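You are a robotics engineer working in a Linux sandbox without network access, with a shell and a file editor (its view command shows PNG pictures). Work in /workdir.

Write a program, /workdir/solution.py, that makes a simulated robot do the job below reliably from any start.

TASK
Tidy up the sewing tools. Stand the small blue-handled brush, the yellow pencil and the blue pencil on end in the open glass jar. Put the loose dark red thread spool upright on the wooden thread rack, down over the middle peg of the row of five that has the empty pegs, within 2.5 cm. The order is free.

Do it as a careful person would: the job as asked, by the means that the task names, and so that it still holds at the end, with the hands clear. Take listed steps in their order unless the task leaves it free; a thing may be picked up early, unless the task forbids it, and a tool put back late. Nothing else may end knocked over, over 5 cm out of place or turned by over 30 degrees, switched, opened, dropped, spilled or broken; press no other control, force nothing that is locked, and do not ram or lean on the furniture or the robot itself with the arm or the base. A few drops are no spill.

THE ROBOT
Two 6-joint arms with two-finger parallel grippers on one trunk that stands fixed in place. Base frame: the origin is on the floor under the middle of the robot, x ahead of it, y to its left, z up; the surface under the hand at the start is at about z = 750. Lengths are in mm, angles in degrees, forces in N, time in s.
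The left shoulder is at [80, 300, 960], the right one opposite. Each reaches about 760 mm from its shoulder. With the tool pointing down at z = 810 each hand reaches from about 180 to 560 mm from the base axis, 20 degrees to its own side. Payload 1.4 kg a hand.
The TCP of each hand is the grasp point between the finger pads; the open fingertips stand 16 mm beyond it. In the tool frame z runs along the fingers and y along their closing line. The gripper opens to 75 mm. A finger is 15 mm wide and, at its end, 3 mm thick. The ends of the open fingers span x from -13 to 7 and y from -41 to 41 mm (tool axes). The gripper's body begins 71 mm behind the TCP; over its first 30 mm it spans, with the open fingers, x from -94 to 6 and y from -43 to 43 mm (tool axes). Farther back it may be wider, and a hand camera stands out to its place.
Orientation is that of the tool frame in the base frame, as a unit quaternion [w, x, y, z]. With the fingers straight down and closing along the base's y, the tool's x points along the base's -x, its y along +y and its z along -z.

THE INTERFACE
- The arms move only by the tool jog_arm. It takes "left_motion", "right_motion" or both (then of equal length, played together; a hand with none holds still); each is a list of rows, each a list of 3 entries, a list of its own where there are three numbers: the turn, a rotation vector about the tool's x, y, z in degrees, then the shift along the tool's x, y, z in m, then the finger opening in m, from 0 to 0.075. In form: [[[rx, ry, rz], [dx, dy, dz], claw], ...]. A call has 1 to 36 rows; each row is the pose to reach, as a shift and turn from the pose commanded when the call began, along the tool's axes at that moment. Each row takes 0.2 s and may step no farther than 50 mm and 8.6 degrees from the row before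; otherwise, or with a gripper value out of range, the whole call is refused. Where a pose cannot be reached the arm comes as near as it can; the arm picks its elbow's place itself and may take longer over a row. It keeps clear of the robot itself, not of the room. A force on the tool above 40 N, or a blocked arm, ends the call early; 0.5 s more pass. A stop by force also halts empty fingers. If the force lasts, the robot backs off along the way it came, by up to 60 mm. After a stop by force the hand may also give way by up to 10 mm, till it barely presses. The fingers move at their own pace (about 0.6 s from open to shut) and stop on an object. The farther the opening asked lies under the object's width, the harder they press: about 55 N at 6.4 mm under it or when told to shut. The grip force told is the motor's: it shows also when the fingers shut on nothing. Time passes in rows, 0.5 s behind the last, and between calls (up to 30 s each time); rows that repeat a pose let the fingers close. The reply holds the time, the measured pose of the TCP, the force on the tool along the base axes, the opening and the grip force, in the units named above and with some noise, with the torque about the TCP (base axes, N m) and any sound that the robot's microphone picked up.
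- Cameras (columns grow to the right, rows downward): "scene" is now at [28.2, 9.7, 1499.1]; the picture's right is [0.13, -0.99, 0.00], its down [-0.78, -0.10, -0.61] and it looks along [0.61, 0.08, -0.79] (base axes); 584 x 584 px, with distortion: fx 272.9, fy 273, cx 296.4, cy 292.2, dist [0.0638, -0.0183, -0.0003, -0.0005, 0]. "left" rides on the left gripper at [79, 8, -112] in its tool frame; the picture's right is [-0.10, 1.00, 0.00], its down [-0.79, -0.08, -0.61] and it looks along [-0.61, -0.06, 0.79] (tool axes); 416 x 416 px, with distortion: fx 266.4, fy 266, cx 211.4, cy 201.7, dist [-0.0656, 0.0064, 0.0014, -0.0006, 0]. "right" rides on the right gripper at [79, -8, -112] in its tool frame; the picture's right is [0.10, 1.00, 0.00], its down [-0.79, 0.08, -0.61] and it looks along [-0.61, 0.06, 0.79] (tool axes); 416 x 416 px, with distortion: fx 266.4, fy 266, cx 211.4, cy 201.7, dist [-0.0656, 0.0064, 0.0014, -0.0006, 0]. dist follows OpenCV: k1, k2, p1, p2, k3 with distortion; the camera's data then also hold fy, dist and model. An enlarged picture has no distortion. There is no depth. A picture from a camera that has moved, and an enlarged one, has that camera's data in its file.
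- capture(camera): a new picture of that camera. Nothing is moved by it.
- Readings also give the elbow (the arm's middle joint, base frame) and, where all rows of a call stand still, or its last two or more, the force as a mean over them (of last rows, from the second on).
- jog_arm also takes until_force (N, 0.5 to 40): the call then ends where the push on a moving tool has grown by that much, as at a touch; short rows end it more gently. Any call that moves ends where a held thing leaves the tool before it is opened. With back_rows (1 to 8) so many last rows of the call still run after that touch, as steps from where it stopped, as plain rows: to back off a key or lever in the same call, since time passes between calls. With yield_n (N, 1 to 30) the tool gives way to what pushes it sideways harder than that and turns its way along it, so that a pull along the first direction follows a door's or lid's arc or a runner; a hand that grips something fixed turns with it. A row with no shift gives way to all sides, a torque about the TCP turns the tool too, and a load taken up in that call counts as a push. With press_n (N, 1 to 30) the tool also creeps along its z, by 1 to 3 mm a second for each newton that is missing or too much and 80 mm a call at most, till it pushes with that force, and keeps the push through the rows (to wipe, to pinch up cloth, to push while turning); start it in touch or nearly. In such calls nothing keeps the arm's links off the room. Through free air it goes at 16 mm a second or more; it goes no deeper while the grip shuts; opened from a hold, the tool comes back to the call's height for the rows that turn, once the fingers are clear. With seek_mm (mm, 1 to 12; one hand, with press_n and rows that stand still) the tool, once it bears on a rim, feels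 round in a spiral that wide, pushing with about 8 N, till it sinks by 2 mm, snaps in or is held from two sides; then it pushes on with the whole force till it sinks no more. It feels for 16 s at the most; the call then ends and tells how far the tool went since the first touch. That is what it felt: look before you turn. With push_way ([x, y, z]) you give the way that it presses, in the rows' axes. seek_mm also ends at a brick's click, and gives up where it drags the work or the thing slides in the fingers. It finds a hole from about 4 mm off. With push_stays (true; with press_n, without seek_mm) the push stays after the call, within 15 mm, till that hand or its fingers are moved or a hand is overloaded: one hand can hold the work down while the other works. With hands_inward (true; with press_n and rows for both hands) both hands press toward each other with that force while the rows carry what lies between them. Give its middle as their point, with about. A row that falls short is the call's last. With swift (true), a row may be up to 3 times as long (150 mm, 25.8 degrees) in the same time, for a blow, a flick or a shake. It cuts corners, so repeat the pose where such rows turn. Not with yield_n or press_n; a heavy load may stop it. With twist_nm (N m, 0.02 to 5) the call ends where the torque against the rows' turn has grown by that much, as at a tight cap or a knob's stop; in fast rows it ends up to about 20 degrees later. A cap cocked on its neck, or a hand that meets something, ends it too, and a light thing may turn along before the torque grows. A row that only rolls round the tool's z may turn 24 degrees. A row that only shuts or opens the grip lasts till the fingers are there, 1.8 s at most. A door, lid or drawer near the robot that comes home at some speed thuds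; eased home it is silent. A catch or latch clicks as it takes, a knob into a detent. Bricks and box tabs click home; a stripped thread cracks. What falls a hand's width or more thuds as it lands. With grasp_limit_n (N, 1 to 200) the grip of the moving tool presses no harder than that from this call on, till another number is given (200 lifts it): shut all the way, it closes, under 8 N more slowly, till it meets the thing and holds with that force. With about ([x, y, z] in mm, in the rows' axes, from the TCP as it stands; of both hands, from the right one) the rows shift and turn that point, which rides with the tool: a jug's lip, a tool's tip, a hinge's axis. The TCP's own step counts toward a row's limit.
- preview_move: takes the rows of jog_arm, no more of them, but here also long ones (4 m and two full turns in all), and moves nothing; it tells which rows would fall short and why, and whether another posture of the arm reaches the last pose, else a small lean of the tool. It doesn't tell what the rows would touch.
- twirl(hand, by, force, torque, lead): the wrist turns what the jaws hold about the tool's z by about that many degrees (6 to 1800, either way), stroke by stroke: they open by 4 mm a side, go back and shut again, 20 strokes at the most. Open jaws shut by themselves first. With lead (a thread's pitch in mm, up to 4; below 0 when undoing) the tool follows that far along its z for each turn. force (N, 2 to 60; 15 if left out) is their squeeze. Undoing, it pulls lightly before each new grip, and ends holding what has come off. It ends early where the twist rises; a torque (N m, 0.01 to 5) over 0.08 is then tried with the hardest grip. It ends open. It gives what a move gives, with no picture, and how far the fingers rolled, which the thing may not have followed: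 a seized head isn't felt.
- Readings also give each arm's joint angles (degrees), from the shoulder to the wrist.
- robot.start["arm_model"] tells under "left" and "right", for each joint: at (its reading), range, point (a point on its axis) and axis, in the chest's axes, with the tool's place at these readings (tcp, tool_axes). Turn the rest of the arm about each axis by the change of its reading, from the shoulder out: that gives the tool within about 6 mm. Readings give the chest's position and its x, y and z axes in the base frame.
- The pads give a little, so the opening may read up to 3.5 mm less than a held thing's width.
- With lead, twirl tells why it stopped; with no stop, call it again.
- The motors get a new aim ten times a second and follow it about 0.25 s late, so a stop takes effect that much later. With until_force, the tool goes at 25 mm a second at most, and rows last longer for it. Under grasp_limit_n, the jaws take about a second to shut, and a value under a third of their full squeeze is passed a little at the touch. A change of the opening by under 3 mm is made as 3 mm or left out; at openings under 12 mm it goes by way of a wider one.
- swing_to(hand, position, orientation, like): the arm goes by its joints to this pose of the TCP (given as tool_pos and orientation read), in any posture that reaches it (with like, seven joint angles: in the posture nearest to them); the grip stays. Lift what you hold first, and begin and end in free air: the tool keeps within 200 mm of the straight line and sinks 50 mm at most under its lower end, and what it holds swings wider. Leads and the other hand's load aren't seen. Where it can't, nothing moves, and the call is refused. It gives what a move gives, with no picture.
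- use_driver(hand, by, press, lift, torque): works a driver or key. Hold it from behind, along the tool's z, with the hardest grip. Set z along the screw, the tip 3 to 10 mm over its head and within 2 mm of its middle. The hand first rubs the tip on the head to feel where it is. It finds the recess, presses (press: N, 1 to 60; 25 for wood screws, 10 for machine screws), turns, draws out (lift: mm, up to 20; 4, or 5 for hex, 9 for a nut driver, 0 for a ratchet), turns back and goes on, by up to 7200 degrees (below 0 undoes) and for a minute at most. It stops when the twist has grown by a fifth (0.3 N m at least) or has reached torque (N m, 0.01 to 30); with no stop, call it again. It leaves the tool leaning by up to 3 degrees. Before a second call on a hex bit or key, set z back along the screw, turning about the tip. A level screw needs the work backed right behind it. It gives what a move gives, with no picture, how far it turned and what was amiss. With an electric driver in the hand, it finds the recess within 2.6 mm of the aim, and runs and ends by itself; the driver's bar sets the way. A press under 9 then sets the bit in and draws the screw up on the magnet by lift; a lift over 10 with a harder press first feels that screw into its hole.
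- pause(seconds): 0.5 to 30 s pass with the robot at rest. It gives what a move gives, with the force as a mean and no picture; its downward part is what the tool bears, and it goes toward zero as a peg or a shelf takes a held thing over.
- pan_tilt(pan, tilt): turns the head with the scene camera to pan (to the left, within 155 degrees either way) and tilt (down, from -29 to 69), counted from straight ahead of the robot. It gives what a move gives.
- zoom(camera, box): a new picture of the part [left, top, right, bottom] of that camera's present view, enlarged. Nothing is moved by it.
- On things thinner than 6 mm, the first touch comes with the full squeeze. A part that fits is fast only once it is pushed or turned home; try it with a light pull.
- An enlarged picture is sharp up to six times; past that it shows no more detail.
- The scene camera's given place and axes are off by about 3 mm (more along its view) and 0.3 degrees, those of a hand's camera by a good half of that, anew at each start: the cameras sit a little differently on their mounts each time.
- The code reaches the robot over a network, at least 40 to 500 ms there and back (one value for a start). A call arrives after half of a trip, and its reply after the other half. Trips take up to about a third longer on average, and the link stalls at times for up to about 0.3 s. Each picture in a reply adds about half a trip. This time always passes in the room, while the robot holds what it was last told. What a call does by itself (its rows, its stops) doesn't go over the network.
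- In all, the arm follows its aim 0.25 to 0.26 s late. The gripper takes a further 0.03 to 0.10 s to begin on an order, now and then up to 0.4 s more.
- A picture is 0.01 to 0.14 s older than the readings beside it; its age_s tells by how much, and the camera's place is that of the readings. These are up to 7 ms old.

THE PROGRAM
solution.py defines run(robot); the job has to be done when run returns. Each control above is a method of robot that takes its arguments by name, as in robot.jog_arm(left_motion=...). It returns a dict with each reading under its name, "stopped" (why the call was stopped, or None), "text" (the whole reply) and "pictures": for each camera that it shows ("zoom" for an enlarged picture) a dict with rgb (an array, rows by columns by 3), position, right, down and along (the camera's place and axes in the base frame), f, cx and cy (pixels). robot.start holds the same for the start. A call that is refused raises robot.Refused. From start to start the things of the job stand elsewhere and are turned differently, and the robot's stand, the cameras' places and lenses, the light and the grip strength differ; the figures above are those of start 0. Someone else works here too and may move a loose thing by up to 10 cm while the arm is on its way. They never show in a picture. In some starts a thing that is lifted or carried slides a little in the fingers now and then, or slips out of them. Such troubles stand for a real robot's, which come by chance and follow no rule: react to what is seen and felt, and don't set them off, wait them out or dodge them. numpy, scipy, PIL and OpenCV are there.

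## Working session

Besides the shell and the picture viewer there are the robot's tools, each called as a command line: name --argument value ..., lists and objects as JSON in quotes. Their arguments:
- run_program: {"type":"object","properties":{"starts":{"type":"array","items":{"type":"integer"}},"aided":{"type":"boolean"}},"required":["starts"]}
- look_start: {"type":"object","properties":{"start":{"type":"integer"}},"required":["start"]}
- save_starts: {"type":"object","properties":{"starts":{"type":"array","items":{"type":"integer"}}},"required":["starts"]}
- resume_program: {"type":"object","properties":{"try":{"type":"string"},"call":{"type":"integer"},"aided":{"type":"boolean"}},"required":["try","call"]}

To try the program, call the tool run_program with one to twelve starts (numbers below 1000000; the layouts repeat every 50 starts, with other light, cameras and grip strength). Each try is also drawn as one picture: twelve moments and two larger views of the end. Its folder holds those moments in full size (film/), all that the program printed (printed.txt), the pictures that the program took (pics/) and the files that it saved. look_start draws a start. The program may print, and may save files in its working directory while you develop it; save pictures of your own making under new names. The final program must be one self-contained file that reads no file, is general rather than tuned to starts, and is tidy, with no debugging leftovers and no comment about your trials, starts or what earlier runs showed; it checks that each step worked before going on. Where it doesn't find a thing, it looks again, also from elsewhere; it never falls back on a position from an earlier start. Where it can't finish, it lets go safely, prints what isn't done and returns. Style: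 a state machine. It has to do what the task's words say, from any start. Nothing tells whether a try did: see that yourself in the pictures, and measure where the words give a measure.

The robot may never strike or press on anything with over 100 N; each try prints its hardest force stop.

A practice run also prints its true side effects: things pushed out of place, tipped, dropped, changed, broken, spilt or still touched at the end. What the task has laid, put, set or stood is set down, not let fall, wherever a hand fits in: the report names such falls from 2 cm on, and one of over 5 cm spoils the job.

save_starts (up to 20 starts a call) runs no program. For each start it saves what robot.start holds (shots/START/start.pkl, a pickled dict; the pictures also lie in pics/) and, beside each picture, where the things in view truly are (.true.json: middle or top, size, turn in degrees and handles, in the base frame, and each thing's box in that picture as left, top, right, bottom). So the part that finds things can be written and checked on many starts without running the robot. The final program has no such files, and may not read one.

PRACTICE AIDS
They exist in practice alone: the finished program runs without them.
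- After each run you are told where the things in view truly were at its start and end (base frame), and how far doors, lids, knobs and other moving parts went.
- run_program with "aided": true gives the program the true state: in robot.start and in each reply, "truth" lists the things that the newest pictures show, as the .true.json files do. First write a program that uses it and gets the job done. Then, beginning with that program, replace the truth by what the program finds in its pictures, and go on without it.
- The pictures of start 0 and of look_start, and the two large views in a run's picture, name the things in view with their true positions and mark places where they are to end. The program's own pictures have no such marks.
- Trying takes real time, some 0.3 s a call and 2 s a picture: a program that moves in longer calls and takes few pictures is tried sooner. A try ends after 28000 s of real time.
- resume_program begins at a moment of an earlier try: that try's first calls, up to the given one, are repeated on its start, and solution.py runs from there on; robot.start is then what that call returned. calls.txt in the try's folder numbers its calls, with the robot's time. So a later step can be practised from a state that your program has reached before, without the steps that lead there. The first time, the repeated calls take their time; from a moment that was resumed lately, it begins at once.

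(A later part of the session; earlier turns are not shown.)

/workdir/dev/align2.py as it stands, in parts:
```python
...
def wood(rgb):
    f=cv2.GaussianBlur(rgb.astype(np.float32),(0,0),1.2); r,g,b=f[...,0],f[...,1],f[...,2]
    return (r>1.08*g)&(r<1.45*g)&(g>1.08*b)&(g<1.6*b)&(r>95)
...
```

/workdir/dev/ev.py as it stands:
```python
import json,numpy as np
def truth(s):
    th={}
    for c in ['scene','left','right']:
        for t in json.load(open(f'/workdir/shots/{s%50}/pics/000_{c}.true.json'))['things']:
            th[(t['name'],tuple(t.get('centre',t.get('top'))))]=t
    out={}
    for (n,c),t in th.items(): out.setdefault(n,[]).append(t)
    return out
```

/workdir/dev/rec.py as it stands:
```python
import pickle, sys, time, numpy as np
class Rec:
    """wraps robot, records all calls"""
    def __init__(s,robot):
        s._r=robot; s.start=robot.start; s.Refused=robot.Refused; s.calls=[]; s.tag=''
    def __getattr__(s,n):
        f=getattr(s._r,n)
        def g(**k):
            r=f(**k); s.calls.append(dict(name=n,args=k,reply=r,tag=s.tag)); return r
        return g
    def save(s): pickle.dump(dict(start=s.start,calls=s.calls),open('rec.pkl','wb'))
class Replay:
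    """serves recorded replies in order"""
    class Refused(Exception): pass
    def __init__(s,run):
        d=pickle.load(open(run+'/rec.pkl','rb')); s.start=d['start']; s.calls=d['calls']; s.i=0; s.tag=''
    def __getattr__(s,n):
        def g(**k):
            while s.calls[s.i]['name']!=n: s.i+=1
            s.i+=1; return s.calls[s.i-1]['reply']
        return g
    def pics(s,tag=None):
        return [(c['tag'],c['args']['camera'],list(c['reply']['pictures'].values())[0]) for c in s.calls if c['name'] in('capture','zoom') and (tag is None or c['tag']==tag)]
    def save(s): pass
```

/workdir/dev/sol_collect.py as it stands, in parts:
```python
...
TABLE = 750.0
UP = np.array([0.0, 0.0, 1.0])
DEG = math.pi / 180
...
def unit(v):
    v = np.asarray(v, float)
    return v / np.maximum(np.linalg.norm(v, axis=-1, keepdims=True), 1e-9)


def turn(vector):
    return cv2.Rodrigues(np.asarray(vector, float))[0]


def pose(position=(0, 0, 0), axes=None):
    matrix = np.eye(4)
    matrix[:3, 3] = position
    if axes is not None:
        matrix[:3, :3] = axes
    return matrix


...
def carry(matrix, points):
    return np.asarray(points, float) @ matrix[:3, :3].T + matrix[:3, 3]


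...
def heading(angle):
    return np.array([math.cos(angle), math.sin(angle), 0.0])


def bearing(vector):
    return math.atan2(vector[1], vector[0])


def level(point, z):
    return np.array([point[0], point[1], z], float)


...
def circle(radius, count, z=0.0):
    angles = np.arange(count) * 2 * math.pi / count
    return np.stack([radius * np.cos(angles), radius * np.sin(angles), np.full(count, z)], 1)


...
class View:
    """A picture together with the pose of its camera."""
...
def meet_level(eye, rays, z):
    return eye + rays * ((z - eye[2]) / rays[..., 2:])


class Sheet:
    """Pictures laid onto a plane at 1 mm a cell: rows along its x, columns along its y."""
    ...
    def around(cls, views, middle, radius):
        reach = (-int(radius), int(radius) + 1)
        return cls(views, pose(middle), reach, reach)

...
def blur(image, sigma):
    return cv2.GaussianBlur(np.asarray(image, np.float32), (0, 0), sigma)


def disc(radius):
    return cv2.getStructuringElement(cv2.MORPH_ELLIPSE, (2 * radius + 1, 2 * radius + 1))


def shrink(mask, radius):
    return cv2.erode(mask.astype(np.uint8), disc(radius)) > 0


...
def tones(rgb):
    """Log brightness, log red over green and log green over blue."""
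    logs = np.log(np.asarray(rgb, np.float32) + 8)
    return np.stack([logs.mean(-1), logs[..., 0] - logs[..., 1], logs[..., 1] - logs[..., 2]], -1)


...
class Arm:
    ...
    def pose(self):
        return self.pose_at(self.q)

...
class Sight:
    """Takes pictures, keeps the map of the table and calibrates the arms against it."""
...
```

View /workdir/m.png

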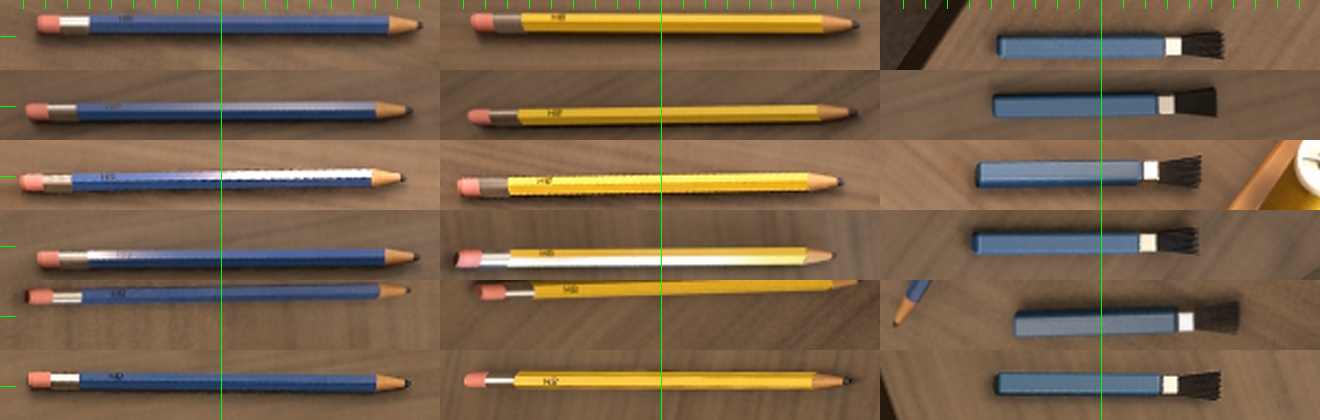

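```bash
cd /workdir; cat > src/c_find.py <<'E'
# ---------------------------------------------------------------------------- finding things

def ramp(value, low, high):
    return np.clip((value - low) / (high - low), 0, 1).astype(np.float32)


class Colours:
    """How much each cell of an image has each colour, judged against the table's wood."""

    def __init__(self, rgb, wood):
        light, red, green = np.moveaxis(tones(blur(rgb, 0.7)) - wood, -1, 0)
        red_level = light + (2 * red + green) / 3
        self.blue = ramp(-green, 0.26, 0.42) * ramp(-red, 0.25, 0.42)
        self.yellow = ramp(green - red, 0.4, 0.7) * ramp(light, -0.9, -0.6)
        self.gold = ramp(green - red, 0.1, 0.5)
        self.orange = ramp(green, 0.15, 0.3) * ramp(red, 0.03, 0.12) * ramp(light, -0.4, -0.2)
        self.pink = ramp(red - green, 0.15, 0.3) * ramp(red_level, -0.2, 0.1)
        self.dark_red = ramp(red, 0.55, 0.85) * ramp(-red_level, -0.55, -0.35)
        self.white = ramp(light, 0.2, 0.5) * ramp(-abs(red + 0.1), -0.3, -0.2) * ramp(-green, -0.25, -0.1)
        self.black = ramp(-light, 0.5, 0.9)
        self.light = light


@dataclass(frozen=True)
class Kind:
    """A pencil or brush, measured from its butt: the painted part and the marked end."""
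    name: str
    length: float
    width: float
    paint: str
    painted: tuple
    mark: str
    marked: tuple


BRUSH = Kind("brush", 102, 10, "blue", (0, 75), "black", (84, 100))
YELLOW_PENCIL = Kind("yellow pencil", 172, 8, "yellow", (22, 157), "pink", (1, 9))
BLUE_PENCIL = Kind("blue pencil", 172, 8, "blue", (22, 157), "pink", (1, 9))
STICKS = (BRUSH, YELLOW_PENCIL, BLUE_PENCIL)
STICK_Z = TABLE + 4

JAR_RADIUS, JAR_MOUTH, JAR_FLOOR, JAR_TOP = 36.0, 26.0, TABLE + 4, TABLE + 93
RING_RADIUS, RING_Z = 30.0, TABLE + 81

SPOOL_RADIUS, SPOOL_LENGTH, THREAD_RADIUS, FLANGE, HOLE_RADIUS = 14.5, 56.0, 13.3, 3.0, 3.7
BOARD_Z, PEG_TOP, PEG_RADIUS, PEG_PITCH, ROW_GAP = TABLE + 12, TABLE + 47, 2.75, 40.0, 44.0


@dataclass
class Rod:
    """Something long: one end, the way to the other, and its size."""
    end: np.ndarray
    way: np.ndarray
    length: float
    radius: float

    def at(self, distance):
        return self.end + np.multiply.outer(distance, self.way)

    @property
    def middle(self):
        return self.at(self.length / 2)

    def moved(self, matrix):
        return Rod(carry(matrix, self.end), matrix[:3, :3] @ self.way, self.length, self.radius)

    def reversed(self):
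        return Rod(self.at(self.length), -self.way, self.length, self.radius)

    def distance(self, points):
        along = np.clip((points - self.end) @ self.way, 0, self.length)
        return np.linalg.norm(points - self.at(along), axis=-1) - self.radius

    def apart(self, other):
        """How far the ends of two rods are from each other, whichever way round they lie."""
        return min(max(np.linalg.norm(self.end - rod.end),
                       np.linalg.norm(self.at(self.length) - rod.at(rod.length)))
                   for rod in (other, other.reversed()))


def main_line(points):
    middle = points.mean(0)
    return middle, np.linalg.eigh(np.cov((points - middle).T))[1][:, 1]


def thin_lines(mask):
    """Straight thin streaks in a mask, the fullest first."""
    wide = cv2.morphologyEx(mask.astype(np.uint8), cv2.MORPH_OPEN, disc(8)) > 0
    points = np.argwhere(mask & ~wide).astype(float)

    def on(line):
        offset = points - line[0]
        return (abs(offset @ [-line[1][1], line[1][0]]) < 5.5) & (abs(offset @ line[1]) < 120)

    for _ in range(8):
        if len(points) < 60:
            return
        patches = [points[np.linalg.norm(points - seed, axis=1) < 25]
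                   for seed in points[::max(1, len(points) // 60)]]
        lines = [main_line(patch) for patch in patches if len(patch) > 20]
        if not lines:
            return
        line = max(lines, key=lambda candidate: on(candidate).sum())
        for _ in range(3):
            if on(line).sum() > 10:
                line = main_line(points[on(line)])
        yield line
        points = points[~on(line)]


def find_stick(sheet, wood, kind, hidden=None, expected=None):
    """The stick of that kind that lies in the sheet's plane, from its butt, or None.

    With an expected place, a part of the stick is enough, provided it lies near that place.
    """
    colours = Colours(sheet.rgb, wood)
    seen = sheet.seen if hidden is None else sheet.seen & ~hidden
    paint, mark = getattr(colours, kind.paint) * seen, getattr(colours, kind.mark) * seen
    along, across = np.arange(-220, 221), np.arange(-11, 12)
    core, flank = abs(across) <= 3, abs(across) >= 9
    place = np.arange(-25, kind.length + 25)
    body = (place >= kind.painted[0]) & (place < kind.painted[1])
    cap = (place >= kind.marked[0]) & (place < kind.marked[1])
    best, best_score = None, 0.0
    for middle, axis in thin_lines(paint > 0.5):
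        for way in (axis, -axis):
            points = sheet.place(middle + along[:, None, None] * way
                                 + across[None, :, None] * [-way[1], way[0]])
            visible = sheet.at(seen, points)[:, core].mean(1) > 0.6
            strip = sheet.at(paint, points)
            beside = strip[:, flank].mean(1)
            painted = np.clip(np.sort(strip[:, core], 1)[:, -3:].mean(1) - beside, 0, 1)
            glare = sheet.at(colours.white, points)[:, core].max(1)
            marked = sheet.at(mark, points)[:, core].mean(1)

            def total(values, part):
                return np.correlate(values * visible, part.astype(float), "valid")

            shown = total(np.ones(len(along)), body)
            score = (total(np.maximum(painted, 0.7 * glare) - 0.45, body) - total(painted, ~body)
                     + 2 * total(marked - 0.3, cap))
            good = score > 0.28 * shown
            butts = sheet.place(middle + (along[:len(score), None] - place[0]) * way)
            direction = sheet.plane[:3, :2] @ way
            if expected is None:
                good &= shown > 0.6 * body.sum()
            else:
                off = np.linalg.norm(butts + direction * kind.length / 2 - expected.middle, axis=1)
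                good &= (shown >= 20) & (off < 60) & (direction @ expected.way > 0.6)
                score = score - 0.05 * off
            score = score * good
            if score.max() > best_score:
                best_score = score.max()
                best = Rod(butts[score.argmax()], direction, kind.length, kind.width / 2)
    return best


def band(inner, outer, size):
    """A kernel that averages over a ring."""
    radius = np.hypot(*np.mgrid[-size:size + 1, -size:size + 1])
    kernel = ramp(radius, inner - 0.5, inner + 0.5) - ramp(radius, outer - 0.5, outer + 0.5)
    return kernel / kernel.sum()


def peaks(sheet, score, least, spacing):
    """The sheet's local best points that score at least so much, the best first."""
    found = []
    top = (score >= cv2.dilate(score, disc(spacing))) & (score > least) & shrink(sheet.seen, 2)
    for i, j in sorted(np.argwhere(top[1:-1, 1:-1]) + 1, key=lambda cell: -score[tuple(cell)]):
        s = score[i - 1:i + 2, j - 1:j + 2]
        fine = [0.5 * (b - a) / max(2 * m - a - b, 1e-6) for a, m, b in (s[:, 1], s[1])]
        found.append(sheet.place(np.add([i, j], fine)))
    return found


def find_jar(sheet, wood):
    """The middle of the gold ring round the jar's neck, in a sheet at the ring's height."""
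    gold = Colours(sheet.rgb, wood).gold * sheet.seen
    thin = cv2.morphologyEx(gold, cv2.MORPH_TOPHAT, disc(4))
    ring = band(RING_RADIUS - 1.5, RING_RADIUS + 1.5, int(RING_RADIUS) + 3)
    found = peaks(sheet, cv2.filter2D(ramp(thin, 0.1, 0.5), -1, ring), 0.4, 20)
    return level(found[0], TABLE) if found else None


def spool_tops(sheet, wood):
    """White discs of a spool's size with a dark hole, in a sheet at their height."""
    colours = Colours(sheet.rgb, wood)
    rim, outside = (cv2.filter2D(colours.white, -1, band(*ring, 20)) for ring in ((12, 14), (16, 18)))
    face, hole = (cv2.filter2D(colours.light, -1, band(*ring, 20)) for ring in ((5, 13), (-1, 3)))
    return peaks(sheet, (rim - 0.7 * outside) * ramp(face - hole, 0.15, 0.6), 0.4, 8)


def find_rack(views, wood, rows, columns):
    """The frame at the foot of the middle peg of the open row, its x toward the full row."""
    tops = np.array(spool_tops(Sheet(views, pose(UP * (BOARD_Z + SPOOL_LENGTH)), rows, columns), wood))
    board = Sheet(views, pose(UP * BOARD_Z), rows, columns)
    orange = Colours(board.rgb, wood).orange
    steps = np.arange(-2, 3)[:, None] * PEG_PITCH
    best, best_score = None, 0.5
    for a, b in itertools.permutations(tops, 2):
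        if abs(np.linalg.norm(b - a) - 4 * PEG_PITCH) > 6:
            continue
        gaps = np.linalg.norm(((a + b) / 2 + steps * unit(b - a))[:, None] - tops, axis=-1)
        if (gaps.min(1) < 4).sum() < 4:
            continue
        back = np.cross(unit(b - a), UP)
        frame = pose(level((a + b) / 2 - ROW_GAP * back, BOARD_Z), turn(UP * bearing(back)))
        strip = np.array([(x, y, 0) for x in (-19, -16, -10) for y in range(-90, 91, 5)])
        score = board.at(orange, carry(frame, strip)).mean()
        if score > best_score:
            best, best_score = frame, score
    return best


def spool_skin(spool, eye):
    """Points of a spool that face the eye: on the thread, and on the white end."""
    toward = eye - spool.middle
    side = unit(np.cross(spool.way, toward))
    front = np.cross(side, spool.way)
    angles = np.linspace(-1.2, 1.2, 7)[:, None]
    thread = (spool.at(np.linspace(FLANGE + 2, SPOOL_LENGTH - FLANGE - 3, 8))[:, None]
              + THREAD_RADIUS * (np.cos(angles) * front + np.sin(angles) * side))
    face = spool.at(SPOOL_LENGTH * (toward @ spool.way > 0))
    rings = np.vstack([circle(r, 12) for r in (7.0, SPOOL_RADIUS - 1.5)])
    return thread.reshape(-1, 3), face + rings[:, :1] * front + rings[:, 1:2] * side


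def find_spool(sheet, wood, eye, taken=()):
    """The dark red spool, standing or lying, that is at none of the taken places, or None."""
    colours = Colours(sheet.rgb, wood)
    red, white = blur(colours.dark_red * sheet.seen, 1.5), blur(colours.white * sheet.seen, 1.5)
    _, _, stats, middles = cv2.connectedComponentsWithStats((red > 0.5).astype(np.uint8))
    shifts = np.array([(x, y, 0) for x in range(-16, 17) for y in range(-16, 17)])
    best, best_score = None, 1.25
    for middle in middles[1:][stats[1:, cv2.CC_STAT_AREA] > 250]:
        ray = sheet.place(middle[::-1]) - eye
        guesses = [(SPOOL_LENGTH / 2, UP)] + [(SPOOL_RADIUS, heading(a * DEG)) for a in range(0, 180, 6)]
        for height, way in guesses:
            guess = Rod(meet_level(eye, ray, TABLE + height) - way * SPOOL_LENGTH / 2, way,
                        SPOOL_LENGTH, SPOOL_RADIUS)
            thread, face = (meet_level(eye, skin + shifts[:, None] - eye, sheet.plane[2, 3])
                            for skin in spool_skin(guess, eye))
            score = sheet.at(red, thread).mean(1) + sheet.at(white - red, face).mean(1)
            spool = guess.moved(pose(shifts[score.argmax()]))
            if score.max() > best_score and all(np.linalg.norm((spool.middle - p)[:2]) > 22 for p in taken):
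                best, best_score = spool, score.max()
    return best


E
cat > dev/load.py <<'E'
import sys,glob,pickle,time; sys.path.insert(0,'/workdir/dev')
exec('\n'.join(open(f).read() for f in sorted(glob.glob('/workdir/src/*.py'))))
from rec import *
from ev import *
np.set_printoptions(precision=2,suppress=True,linewidth=200)
def save(im,name='/workdir/m.png'): cv2.imwrite(name,np.clip(im,0,255).astype(np.uint8)[...,::-1])
E
cat > dev/t_find.py <<'E'
exec(open('/workdir/dev/load.py').read())
K=pickle.load(open('/workdir/dev/views.pkl','rb'))
for s,k in K.items():
    V=[View(*v) for v in k['V']]; w=k['wood']['scene']; T=truth(s); rc=(Sight.MAP_ROWS,Sight.MAP_COLUMNS); t=time.time()
    sh=Sheet(V,pose(UP*STICK_Z),*rc); out=[]
    for kind in STICKS:
        r=find_stick(sh,w,kind)
        if r is None: out.append(kind.name+' NONE'); continue
        t0=min(T['lint brush'] if kind is BRUSH else T['pencil'],key=lambda t:np.linalg.norm(t['centre']-r.middle))
        out.append(f"{(r.middle-t0['centre'])[:2].round()} {(bearing(r.way)/DEG-t0['yaw']+180)%360-180:.0f}")
    j=find_jar(Sheet(V,pose(UP*RING_Z),*rc),w); rk=find_rack(V,w,*rc); sp=find_spool(sh,w,V[0].eye)
    print(s,out,'jar',None if j is None else (j-T['button jar'][0]['centre'])[:2].round(),'rack',None if rk is None else ((rk[:3,3]-T['free thread peg'][0]['top']).round(1),round(bearing(rk[:3,0])/DEG,1)),'spool',sp and (sp.end.round(),sp.way),'%.1fs'%(time.time()-t))
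    # ring size / height from scene + hand views
    best=[]
    for z in range(824,842,2):
        shs=[Sheet.around(V,level(T['button jar'][0]['centre'],z),60)]+[Sheet.around([View(p,P)],level(T['button jar'][0]['centre'],z),60) for c,p,P in k['H'] if c=='right']
        G=[ramp(cv2.morphologyEx(Colours(x.rgb,w).gold*x.seen,cv2.MORPH_TOPHAT,disc(4)),.1,.5) for x in shs]
        for r in np.arange(27,34,.5): best.append((sum(cv2.filter2D(g,-1,band(r-1.5,r+1.5,38)) for g in G).max(),z,r))
    print('   ring',max(best))
E
python3 dev/t_find.py
```

```text
1 ['[7. 1.] -0', '[6. 1.] 0', '[7. 3.] 0'] jar [3. 2.] rack (array([6.6, 1.3, 0. ]), -0.1) spool (array([506., 261., 750.]), array([0., 0., 1.])) 3.0s
   ring (np.float32(1.8254282), 826, np.float64(29.0))
4 ['[ 0. -2.] -1', '[-3. -3.] -1', '[-3. -2.] 0'] jar [-5. -2.] rack (array([ 0.4, -3.5,  0. ]), -0.5) spool (array([502., 256., 750.]), array([0., 0., 1.])) 2.8s
   ring (np.float32(2.3603745), 826, np.float64(28.5))
5 ['[-4. -3.] 2', '[-4. -4.] -1', '[-3. -4.] -0'] jar [-7. -6.] rack (array([ 0.5, -5.6,  0. ]), -0.9) spool (array([503., 203., 750.]), array([0., 0., 1.])) 2.8s
   ring (np.float32(1.4937162), 824, np.float64(29.0))
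8 ['[-6.  3.] -0', '[-4.  1.] -0', '[-7.  2.] -1'] jar [-11.   5.] rack (array([-6.8, -0.7,  0. ]), -0.4) spool (array([495., 308., 750.]), array([0., 0., 1.])) 2.8s
   ring (np.float32(1.7712998), 826, np.float64(28.0))
16 ['[ -8. -11.] -1', '[ -6. -14.] -2', '[  1. -10.] -1'] jar [ -9. -13.] rack (array([  1.9, -11.8,   0. ]), -1.3) spool (array([505., 247., 750.]), array([0., 0., 1.])) 3.1s
   ring (np.float32(2.0930643), 826, np.float64(28.5))
29 ['[4. 1.] 0', '[3. 2.] 0', '[ 2. -0.] 1'] jar [-1.  2.] rack (array([ 1.1, -2. ,  0. ]), 0.1) spool (array([451., 307., 750.]), array([0., 0., 1.])) 2.9s
   ring (np.float32(1.9169976), 826, np.float64(28.5))
```

```bash
cd /workdir && ls -la . src dev && cat dev/build.sh && cat src/a_base.py
```

```text
.:
total 608
drwxr-xr-x  8 agent agent   4096 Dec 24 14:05 .
drwxr-xr-x 22 root  root    4096 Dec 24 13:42 ..
drwxr-xr-x  3 agent agent   4096 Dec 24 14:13 dev
-rw-r--r--  1 agent agent 546159 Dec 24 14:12 m.png
-rw-r--r--  1 agent agent    343 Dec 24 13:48 mont.py
drwxr-xr-x  2 agent agent   4096 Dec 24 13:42 pics
drwxr-xr-x 14 agent agent   4096 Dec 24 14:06 runs
drwxr-xr-x 32 agent agent   4096 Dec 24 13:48 shots
-rw-r--r--  1 agent agent  29001 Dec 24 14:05 solution.py
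drwxr-xr-x  2 agent agent   4096 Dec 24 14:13 src
drwxr-xr-x  3 agent agent   4096 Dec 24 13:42 start0
-rw-r--r--  1 agent agent    807 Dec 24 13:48 tab.py

dev:
total 90744
drwxr-xr-x 3 agent agent     4096 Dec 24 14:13 .
drwxr-xr-x 8 agent agent     4096 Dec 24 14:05 ..
drwxr-xr-x 2 agent agent     4096 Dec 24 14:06 __pycache__
-rw-r--r-- 1 agent agent     1283 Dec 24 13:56 align.py
-rw-r--r-- 1 agent agent     3238 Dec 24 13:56 align2.py
-rwxr-xr-x 1 agent agent      258 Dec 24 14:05 build.sh
-rw-r--r-- 1 agent agent     1729 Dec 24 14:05 collect.py
-rw-r--r-- 1 agent agent     1969 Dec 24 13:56 errmodel.py
-rw-r--r-- 1 agent agent      334 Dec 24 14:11 ev.py
-rw-r--r-- 1 agent agent      782 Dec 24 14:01 findpose.py
-rw-r--r-- 1 agent agent     1578 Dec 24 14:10 fric.py
-rw-r--r-- 1 agent agent     4192 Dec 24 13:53 lib.py
-rw-r--r-- 1 agent agent      338 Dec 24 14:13 load.py
-rw-r--r-- 1 agent agent      447 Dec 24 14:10 maps.py
-rw-r--r-- 1 agent agent      627 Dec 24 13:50 mm.py
-rw-r--r-- 1 agent agent      644 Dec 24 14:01 poses.pkl
-rw-r--r-- 1 agent agent     1074 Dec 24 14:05 rec.py
-rw-r--r-- 1 agent agent    29001 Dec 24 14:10 sol_collect.py
-rw-r--r-- 1 agent agent     1292 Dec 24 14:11 strips.py
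-rw-r--r-- 1 agent agent     1519 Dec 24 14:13 t_find.py
-rw-r--r-- 1 agent agent 92804427 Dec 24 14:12 views.pkl

src:
total 52
drwxr-xr-x 2 agent agent  4096 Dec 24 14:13 .
drwxr-xr-x 8 agent agent  4096 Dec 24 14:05 ..
-rw-r--r-- 1 agent agent 18994 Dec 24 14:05 a_base.py
-rw-r--r-- 1 agent agent  8267 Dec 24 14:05 b_sight.py
-rw-r--r-- 1 agent agent 11314 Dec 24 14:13 c_find.py
#!/bin/bash
# build.sh extra...: solution.py = src/*.py + extra
cd /workdir; cat src/*.py > solution.py
if [ -n "$1" ]; then echo "import sys" >> solution.py; cat "$@" >> solution.py; fi
python3 -c "import ast;ast.parse(open('/workdir/solution.py').read())"
"""Tidy up the sewing tools: brush and pencils into the jar, the loose spool onto its peg.

The scene camera maps the table. Each arm then finds its true pose by matching the wood grain
in its hand camera against that map. A state machine (class Job) takes the things one by one,
looks again before every grasp and every insertion, and checks each step before it goes on.

Lengths are in mm. Angles are in radians in the arithmetic and in degrees where so named.
A pose is a 4 x 4 matrix in the base frame.
"""
import itertools
import math
from dataclasses import dataclass

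import cv2
import numpy as np
from scipy.spatial.transform import Rotation

TABLE = 750.0
UP = np.array([0.0, 0.0, 1.0])
DEG = math.pi / 180


# --------------------------------------------------------------------------------- geometry

def unit(v):
    v = np.asarray(v, float)
    return v / np.maximum(np.linalg.norm(v, axis=-1, keepdims=True), 1e-9)


def turn(vector):
    return cv2.Rodrigues(np.asarray(vector, float))[0]


def pose(position=(0, 0, 0), axes=None):
    matrix = np.eye(4)
    matrix[:3, 3] = position
    if axes is not None:
        matrix[:3, :3] = axes
    return matrix


def inverse(matrix):
    return pose(-matrix[:3, :3].T @ matrix[:3, 3], matrix[:3, :3].T)


def carry(matrix, points):
    return np.asarray(points, float) @ matrix[:3, :3].T + matrix[:3, 3]


def shifted(matrix, shift):
    return pose(shift) @ matrix


def nudge(six):
    """A small pose change from three shifts and a rotation vector."""
    return pose(six[:3], turn(six[3:]))


def heading(angle):
    return np.array([math.cos(angle), math.sin(angle), 0.0])


def bearing(vector):
    return math.atan2(vector[1], vector[0])


def level(point, z):
    return np.array([point[0], point[1], z], float)


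def tool_axes(yaw, pitch):
    """Fingers down at pitch 0; more pitch points them toward yaw and lowers the hand camera."""
    return turn(UP * yaw) @ turn([0, -pitch, 0]) @ np.diag([-1.0, 1.0, -1.0])


def circle(radius, count, z=0.0):
    angles = np.arange(count) * 2 * math.pi / count
    return np.stack([radius * np.cos(angles), radius * np.sin(angles), np.full(count, z)], 1)


def robust_fit(residual, start, mean, covariance, scales):
    """Gauss-Newton with a Gaussian prior and Cauchy weights; gives the fit and its covariance."""
    prior = np.linalg.inv(covariance)
    steps = np.diag(1e-3 * np.sqrt(np.diag(covariance)))
    x = np.array(start, float)
    information = prior
    for scale in scales:
        r = residual(x)
        slope = np.stack([(residual(x + step) - r) / step.sum() for step in steps], 1)
        weight = 1 / (1 + (r / scale) ** 2)
        information = prior + slope.T @ (weight[:, None] * slope)
        x -= np.linalg.solve(information, slope.T @ (weight * r) + prior @ (x - mean))
    return x, np.linalg.inv(information)


# --------------------------------------------------------------------------------- pictures

def camera_pose(picture):
    u, _, v = np.linalg.svd(np.stack([picture[k] for k in ("right", "down", "along")], 1))
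    return pose(picture["position"], u @ v)


class View:
    """A picture together with the pose of its camera."""

    def __init__(self, picture, placed):
        self.picture = picture
        self.pose = placed
        self.rgb = np.asarray(picture["rgb"], np.float32)
        self.focal = np.array([picture["f"], picture.get("fy", picture["f"])], float)
        self.middle = np.array([picture["cx"], picture["cy"]], float)
        self.dist = np.asarray(picture.get("dist", np.zeros(5)), float)
        self.size = np.array(self.rgb.shape[1::-1])

    @property
    def eye(self):
        return self.pose[:3, 3]

    def project(self, points):
        """Pixels of points; those behind or far beside the camera land outside the picture."""
        local = (np.asarray(points, float) - self.eye) @ self.pose[:3, :3]
        depth = np.maximum(local[..., 2], 1e-3)
        x, y = local[..., 0] / depth, local[..., 1] / depth
        k1, k2, p1, p2, k3 = self.dist
        r2 = np.minimum(x * x + y * y, 3.0)
        radial = 1 + r2 * (k1 + r2 * (k2 + r2 * k3))
        x, y = np.clip(x, -9, 9), np.clip(y, -9, 9)
        bent = np.stack([x * radial + 2 * p1 * x * y + p2 * (r2 + 2 * x * x),
                         y * radial + 2 * p2 * x * y + p1 * (r2 + 2 * y * y)], -1)
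        return bent * self.focal + self.middle

    def local_rays(self, pixels):
        flat = (np.asarray(pixels, float).reshape(-1, 1, 2) - self.middle) / self.focal
        flat = cv2.undistortPoints(flat, np.eye(3), self.dist)[:, 0]
        return np.c_[flat, np.ones(len(flat))]

    def margin(self, pixels):
        """How far inside the picture these pixels lie."""
        return np.minimum(pixels, self.size - 1 - pixels).min(-1)

    def sample(self, pixels, image=None):
        image = self.rgb if image is None else image
        grid = np.asarray(pixels, np.float32)
        return cv2.remap(image, grid[..., 0], grid[..., 1], cv2.INTER_LINEAR,
                         borderMode=cv2.BORDER_REPLICATE)


def meet_level(eye, rays, z):
    return eye + rays * ((z - eye[2]) / rays[..., 2:])


class Sheet:
    """Pictures laid onto a plane at 1 mm a cell: rows along its x, columns along its y."""

    def __init__(self, views, plane, rows, columns):
        self.plane = plane
        self.corner = np.array([rows[0], columns[0]], float)
        cells = np.stack(np.meshgrid(np.arange(rows[1] - rows[0]),
                                     np.arange(columns[1] - columns[0]), indexing="ij"), -1)
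        self.points = self.place(cells)
        total = np.zeros(self.points.shape, np.float32)
        weights = np.zeros(self.points.shape[:2], np.float32)
        for view in views:
            pixels = view.project(self.points)
            weight = np.clip(view.margin(pixels) - 2, 0, 60).astype(np.float32)
            total += view.sample(pixels) * weight[..., None]
            weights += weight
        self.seen = weights > 0
        self.rgb = total / np.maximum(weights, 1e-6)[..., None]

    @classmethod
    def around(cls, views, middle, radius):
        reach = (-int(radius), int(radius) + 1)
        return cls(views, pose(middle), reach, reach)

    def place(self, cells):
        flat = np.asarray(cells, float) + self.corner
        return flat @ self.plane[:3, :2].T + self.plane[:3, 3]

    def cell(self, points):
        return carry(inverse(self.plane), points)[..., :2] - self.corner

    def at(self, image, points):
        """The nearest cells' values; zero off the sheet."""
        cells = np.rint(self.cell(points)).astype(int)
        inside = ((cells >= 0) & (cells < image.shape[:2])).all(-1)
        cells = cells * inside[..., None]
        return image[cells[..., 0], cells[..., 1]] * inside


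def blur(image, sigma):
    return cv2.GaussianBlur(np.asarray(image, np.float32), (0, 0), sigma)


def disc(radius):
    return cv2.getStructuringElement(cv2.MORPH_ELLIPSE, (2 * radius + 1, 2 * radius + 1))


def shrink(mask, radius):
    return cv2.erode(mask.astype(np.uint8), disc(radius)) > 0


def grow(mask, radius):
    return cv2.dilate(mask.astype(np.uint8), disc(radius)) > 0


def tones(rgb):
    """Log brightness, log red over green and log green over blue."""
    logs = np.log(np.asarray(rgb, np.float32) + 8)
    return np.stack([logs.mean(-1), logs[..., 0] - logs[..., 1], logs[..., 1] - logs[..., 2]], -1)


# -------------------------------------------------------------------------------------- arms

class Kinematics:
    """A six-joint arm: base turn, three pitches in one plane, a side tilt and a roll."""

    JOINTS = [0, 1, 3, 4, 5, 6]
    DOWN = np.diag([-1.0, 1.0, -1.0])

    def __init__(self, model, chest):
        at = np.radians(model["at"])[self.JOINTS]
        points = np.array(model["point"])[self.JOINTS] + chest
        self.limits = np.radians(model["range"])[self.JOINTS]
        self.sense = math.copysign(1.0, model["axis"][0][2])
        self.base = level(points[0], points[1][2])
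        local = (points - self.base) @ turn(UP * self.sense * at[0])
        upper, fore = local[2] - local[1], local[3] - local[2]
        self.shoulder = local[1][0]
        self.upper, self.fore = np.linalg.norm(upper), np.linalg.norm(fore)
        self.crook = at[1] + at[2] - math.atan2(fore[0], fore[2])
        self.wrist = (local[4] - local[3]) @ self.link(at[1:4].sum())
        self.tool = np.zeros(3)
        self.tool = np.array(model["tool_axes"]) @ (model["tcp"] + chest - self.forward(at)[:3, 3])

    @staticmethod
    def link(pitch):
        return np.array([math.sin(pitch), 0.0, math.cos(pitch)])

    def chain(self, q):
        """Shoulder, elbow, wrist and wrist cross, and the tool's axes."""
        swing = turn(UP * self.sense * q[0])
        pitch = q[1] + q[2] + q[3]
        links = np.array([[self.shoulder, 0, 0], self.upper * self.link(q[1]),
                          self.fore * self.link(q[1] + q[2] - self.crook),
                          self.wrist * self.link(pitch)])
        axes = (swing @ turn([0, pitch - math.pi, 0])
                @ turn([self.sense * (math.pi / 2 - q[4]), 0, 0])
                @ turn(-UP * self.sense * q[5]) @ self.DOWN)
        return self.base + np.cumsum(links, 0) @ swing.T, axes

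    def forward(self, q):
        points, axes = self.chain(q)
        return pose(points[3] + axes @ self.tool, axes)

    def solve(self, target):
        """Joint angles for a pose, or None where it is out of reach. Limits are not applied."""
        cross = carry(target, -self.tool) - self.base
        swing = bearing(cross)
        m = turn(-UP * swing) @ target[:3, :3] @ self.DOWN
        pitch = math.atan2(m[0, 2], m[2, 2]) + math.pi
        tilt = math.asin(np.clip(-m[1, 2], -1, 1))
        roll = math.atan2(m[1, 0], m[1, 1])
        wrist = (np.array([math.hypot(cross[0], cross[1]) - self.shoulder, 0, cross[2]])
                 - self.wrist * self.link(pitch))
        cosine = (wrist @ wrist - self.upper ** 2 - self.fore ** 2) / (2 * self.upper * self.fore)
        if abs(cosine) >= 1:
            return None
        bend = math.acos(cosine)
        first = math.atan2(wrist[0], wrist[2]) - math.atan2(self.fore * math.sin(bend),
                                                            self.upper + self.fore * cosine)
        second = bend + self.crook
        return np.array([self.sense * swing, first, second, pitch - first - second,
                         math.pi / 2 - self.sense * tilt, -self.sense * roll])

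    def loads(self, q):
        """Rough gravity torques (N m) on the shoulder, elbow, wrist pitch and wrist tilt."""
        points, axes = self.chain(q)
        hand = points[3] + axes @ [0, 0, 50]
        masses = np.array([1.5, 1.0, 0.4, 1.0])
        middles = np.array([points[:2].mean(0), points[1:3].mean(0), points[2], hand])
        out = heading(self.sense * q[0])
        torques = [masses[k:] @ ((middles[k:] - points[k]) @ out) for k in range(3)]
        across = (hand - points[3]) @ np.cross(UP, out)
        torques.append(-self.sense * math.cos(q[1] + q[2] + q[3]) * across * masses[3])
        return np.array(torques) * 9.81e-3

    def room(self, q):
        """Degrees that the tightest joint has left; a nearly straight elbow counts as a limit."""
        if q is None:
            return -math.inf
        spare = np.minimum(q - self.limits[:, 0], self.limits[:, 1] - q) / DEG
        return min(spare.min(), (q[2] - self.crook) / DEG - 20, spare[4] - 15)


class Calibration:
    """A Kalman filter over the errors of the scene camera's place and of both arms' readings."""

    SCENE = slice(0, 6)
    OFFSET, SLACK, FLEX, MOUNT = slice(0, 6), slice(6, 12), slice(12, 16), slice(16, 22)
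    ARM = {"left": slice(6, 28), "right": slice(28, 50)}
    SLACK_SPREAD = 0.15 * DEG

    def __init__(self):
        flex = np.array([0.03, 0.08, 0.5, 0.5]) * DEG
        arm_mean = np.r_[np.zeros(12), flex, np.zeros(6)]
        arm_spread = np.r_[[1.5 * DEG] * 6, [self.SLACK_SPREAD] * 6, flex + 0.02 * DEG,
                           [2.0] * 3, [0.2 * DEG] * 3]
        self.state = np.r_[np.zeros(6), arm_mean, arm_mean]
        self.covariance = np.diag(np.r_[3, 3, 4, [0.3 * DEG] * 3, arm_spread, arm_spread] ** 2)

    def scene_pose(self, told, state=None):
        return told @ nudge((self.state if state is None else state)[self.SCENE])

    def joint_error(self, arm, q, state=None):
        own = (self.state if state is None else state)[self.ARM[arm.side]]
        return own[self.OFFSET] + own[self.SLACK] + np.r_[0, own[self.FLEX] * arm.kin.loads(q), 0]

    def hand_camera(self, arm, q, state=None):
        own = (self.state if state is None else state)[self.ARM[arm.side]]
        tool = arm.kin.forward(q + self.joint_error(arm, q, state))
        return tool @ arm.mount @ nudge(own[self.MOUNT])

    def forget_slack(self, side, travelled):
        """The part of the error that belongs to one posture fades as the arm moves on."""
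        keep = math.exp(-travelled / (30 * DEG))
        index = np.arange(len(self.state))[self.ARM[side]][self.SLACK]
        self.state[index] *= keep
        self.covariance[index, :] *= keep
        self.covariance[:, index] *= keep
        self.covariance[index, index] += (1 - keep ** 2) * self.SLACK_SPREAD ** 2


class Arm:
    """Moves one arm in true coordinates, leading each joint by the width of its friction."""

    FRICTION = np.array([0.2, 0.78, 0.43, 0.3, 0.3, 0.28]) * DEG
    MAX_ROWS = 36

    def __init__(self, robot, side, calibration):
        start = robot.start
        self.robot, self.side, self.calibration = robot, side, calibration
        self.kin = Kinematics(start["arm_model"][side], np.array(start["chest position"]))
        self.reply = start
        self.mount = inverse(self.read_pose()) @ camera_pose(start["pictures"][side])
        self.aim = self.q
        self.claw = 75.0
        self.in_step = True

    def read_pose(self):
        w, x, y, z = self.reply[self.side + "_orientation"]
        return pose(self.reply[self.side + "_tool_pos"],
                    Rotation.from_quat([x, y, z, w]).as_matrix())

    @property
    def q(self):
        q = self.kin.solve(self.read_pose())
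        return np.radians(self.reply[self.side + "_joint angles"])[self.kin.JOINTS] if q is None else q

    @property
    def opening(self):
        return self.reply[self.side + "_opening"]

    def pose_at(self, q):
        return self.kin.forward(q + self.calibration.joint_error(self, q))

    @property
    def pose(self):
        return self.pose_at(self.q)

    def solve(self, target):
        """The joint readings at which the tool truly stands at target, or None."""
        true = self.kin.solve(target)
        if true is None:
            return None
        q = true - self.calibration.joint_error(self, true)
        return true - self.calibration.joint_error(self, q)

    def play(self, aims, **options):
        """Send joint aims as rows. False where the robot ended the call early."""
        for first in range(0, len(aims), self.MAX_ROWS):
            part = aims[first:first + self.MAX_ROWS]
            back = inverse(self.kin.forward(self.aim))
            steps = [back @ self.kin.forward(aim) for aim in part]
            rows = [[Rotation.from_matrix(step[:3, :3]).as_rotvec(degrees=True).tolist(),
                     (step[:3, 3] / 1000).tolist(), self.claw / 1000] for step in steps]
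            self.reply = self.robot.jog_arm(**{self.side + "_motion": rows}, **options)
            self.aim = part[-1]
            if self.reply["stopped"]:
                self.take_up()
                return False
        return True

    def take_up(self):
        """After a stop the commanded pose is unknown: make it the pose that is read."""
        here = self.read_pose()
        x, y, z, w = Rotation.from_matrix(here[:3, :3]).as_quat().tolist()
        self.aim = self.q
        try:
            self.reply = self.robot.swing_to(hand=self.side, position=here[:3, 3].tolist(),
                                             orientation=[w, x, y, z])
        except self.robot.Refused:
            pass

    def follow(self, path, speed=150.0):
        """Go through joint waypoints from the present posture, at about speed mm/s at most."""
        path = np.array([self.q, *path])
        poses = [self.kin.forward(q) for q in path]
        effort = [max(np.linalg.norm(b[:3, 3] - a[:3, 3]), 280 * np.abs(q1 - q0).max(),
                      330 * np.linalg.norm(cv2.Rodrigues(a[:3, :3].T @ b[:3, :3])[0]), 1e-3)
                  for a, b, q0, q1 in zip(poses, poses[1:], path, path[1:])]
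        marks = np.r_[0, np.cumsum(effort)]
        count = math.ceil(marks[-1] / (0.2 * speed) * math.pi / 2)
        eased = marks[-1] * (1 - np.cos(np.arange(1, count + 1) * math.pi / count)) / 2
        wanted = np.stack([np.interp(eased, marks, joint) for joint in path.T], 1)
        lead = np.clip(self.aim - path[0], -self.FRICTION, self.FRICTION)
        aims = []
        for before, q in zip([path[0], *wanted], wanted):
            lead = np.clip(lead + 6 * (q - before), -self.FRICTION, self.FRICTION)
            aims.append(q + lead)
        return self.play(aims + aims[-1:])

    def line(self, target, start=None):
        """Joint waypoints along the straight way to target, or None where it can't be gone."""
        start = self.pose if start is None else start
        shift = target[:3, 3] - start[:3, 3]
        twist = Rotation.from_matrix(target[:3, :3] @ start[:3, :3].T).as_rotvec()
        count = math.ceil(max(np.linalg.norm(shift) / 12, np.linalg.norm(twist) / (4 * DEG), 1))
        path = [self.solve(pose(start[:3, 3] + t * shift, turn(t * twist) @ start[:3, :3]))
                for t in np.arange(1, count + 1) / count]
        return None if any(q is None for q in path) else path

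    def glide(self, target, speed=100.0):
        path = self.line(target)
        return path is not None and self.follow(path, speed)

    def settle(self, target, within, point=(0, 0, 0), tries=5):
        """In free air, work the friction out until a point of the tool is that near its place."""
        goal = self.solve(target)
        for _ in range(tries):
            if goal is None or self.miss(target, point) <= within:
                break
            q = self.q
            way = np.sign(goal - q)
            lead = way * np.clip(way * (self.aim - q), 0.7 * self.FRICTION, 2.5 * self.FRICTION)
            aim = np.where(np.abs(goal - q) > 0.03 * DEG, goal + lead, self.aim)
            if not self.play([aim, aim]):
                return False
        return self.miss(target, point) <= within

    def miss(self, target, point=(0, 0, 0)):
        return np.linalg.norm(carry(self.pose, point) - carry(target, point))

    def grip(self, opening, **options):
        rows = 2 + math.ceil(abs(opening - self.opening) / 20)
        self.claw = float(opening)
        return self.play([self.aim] * rows, **options)
```

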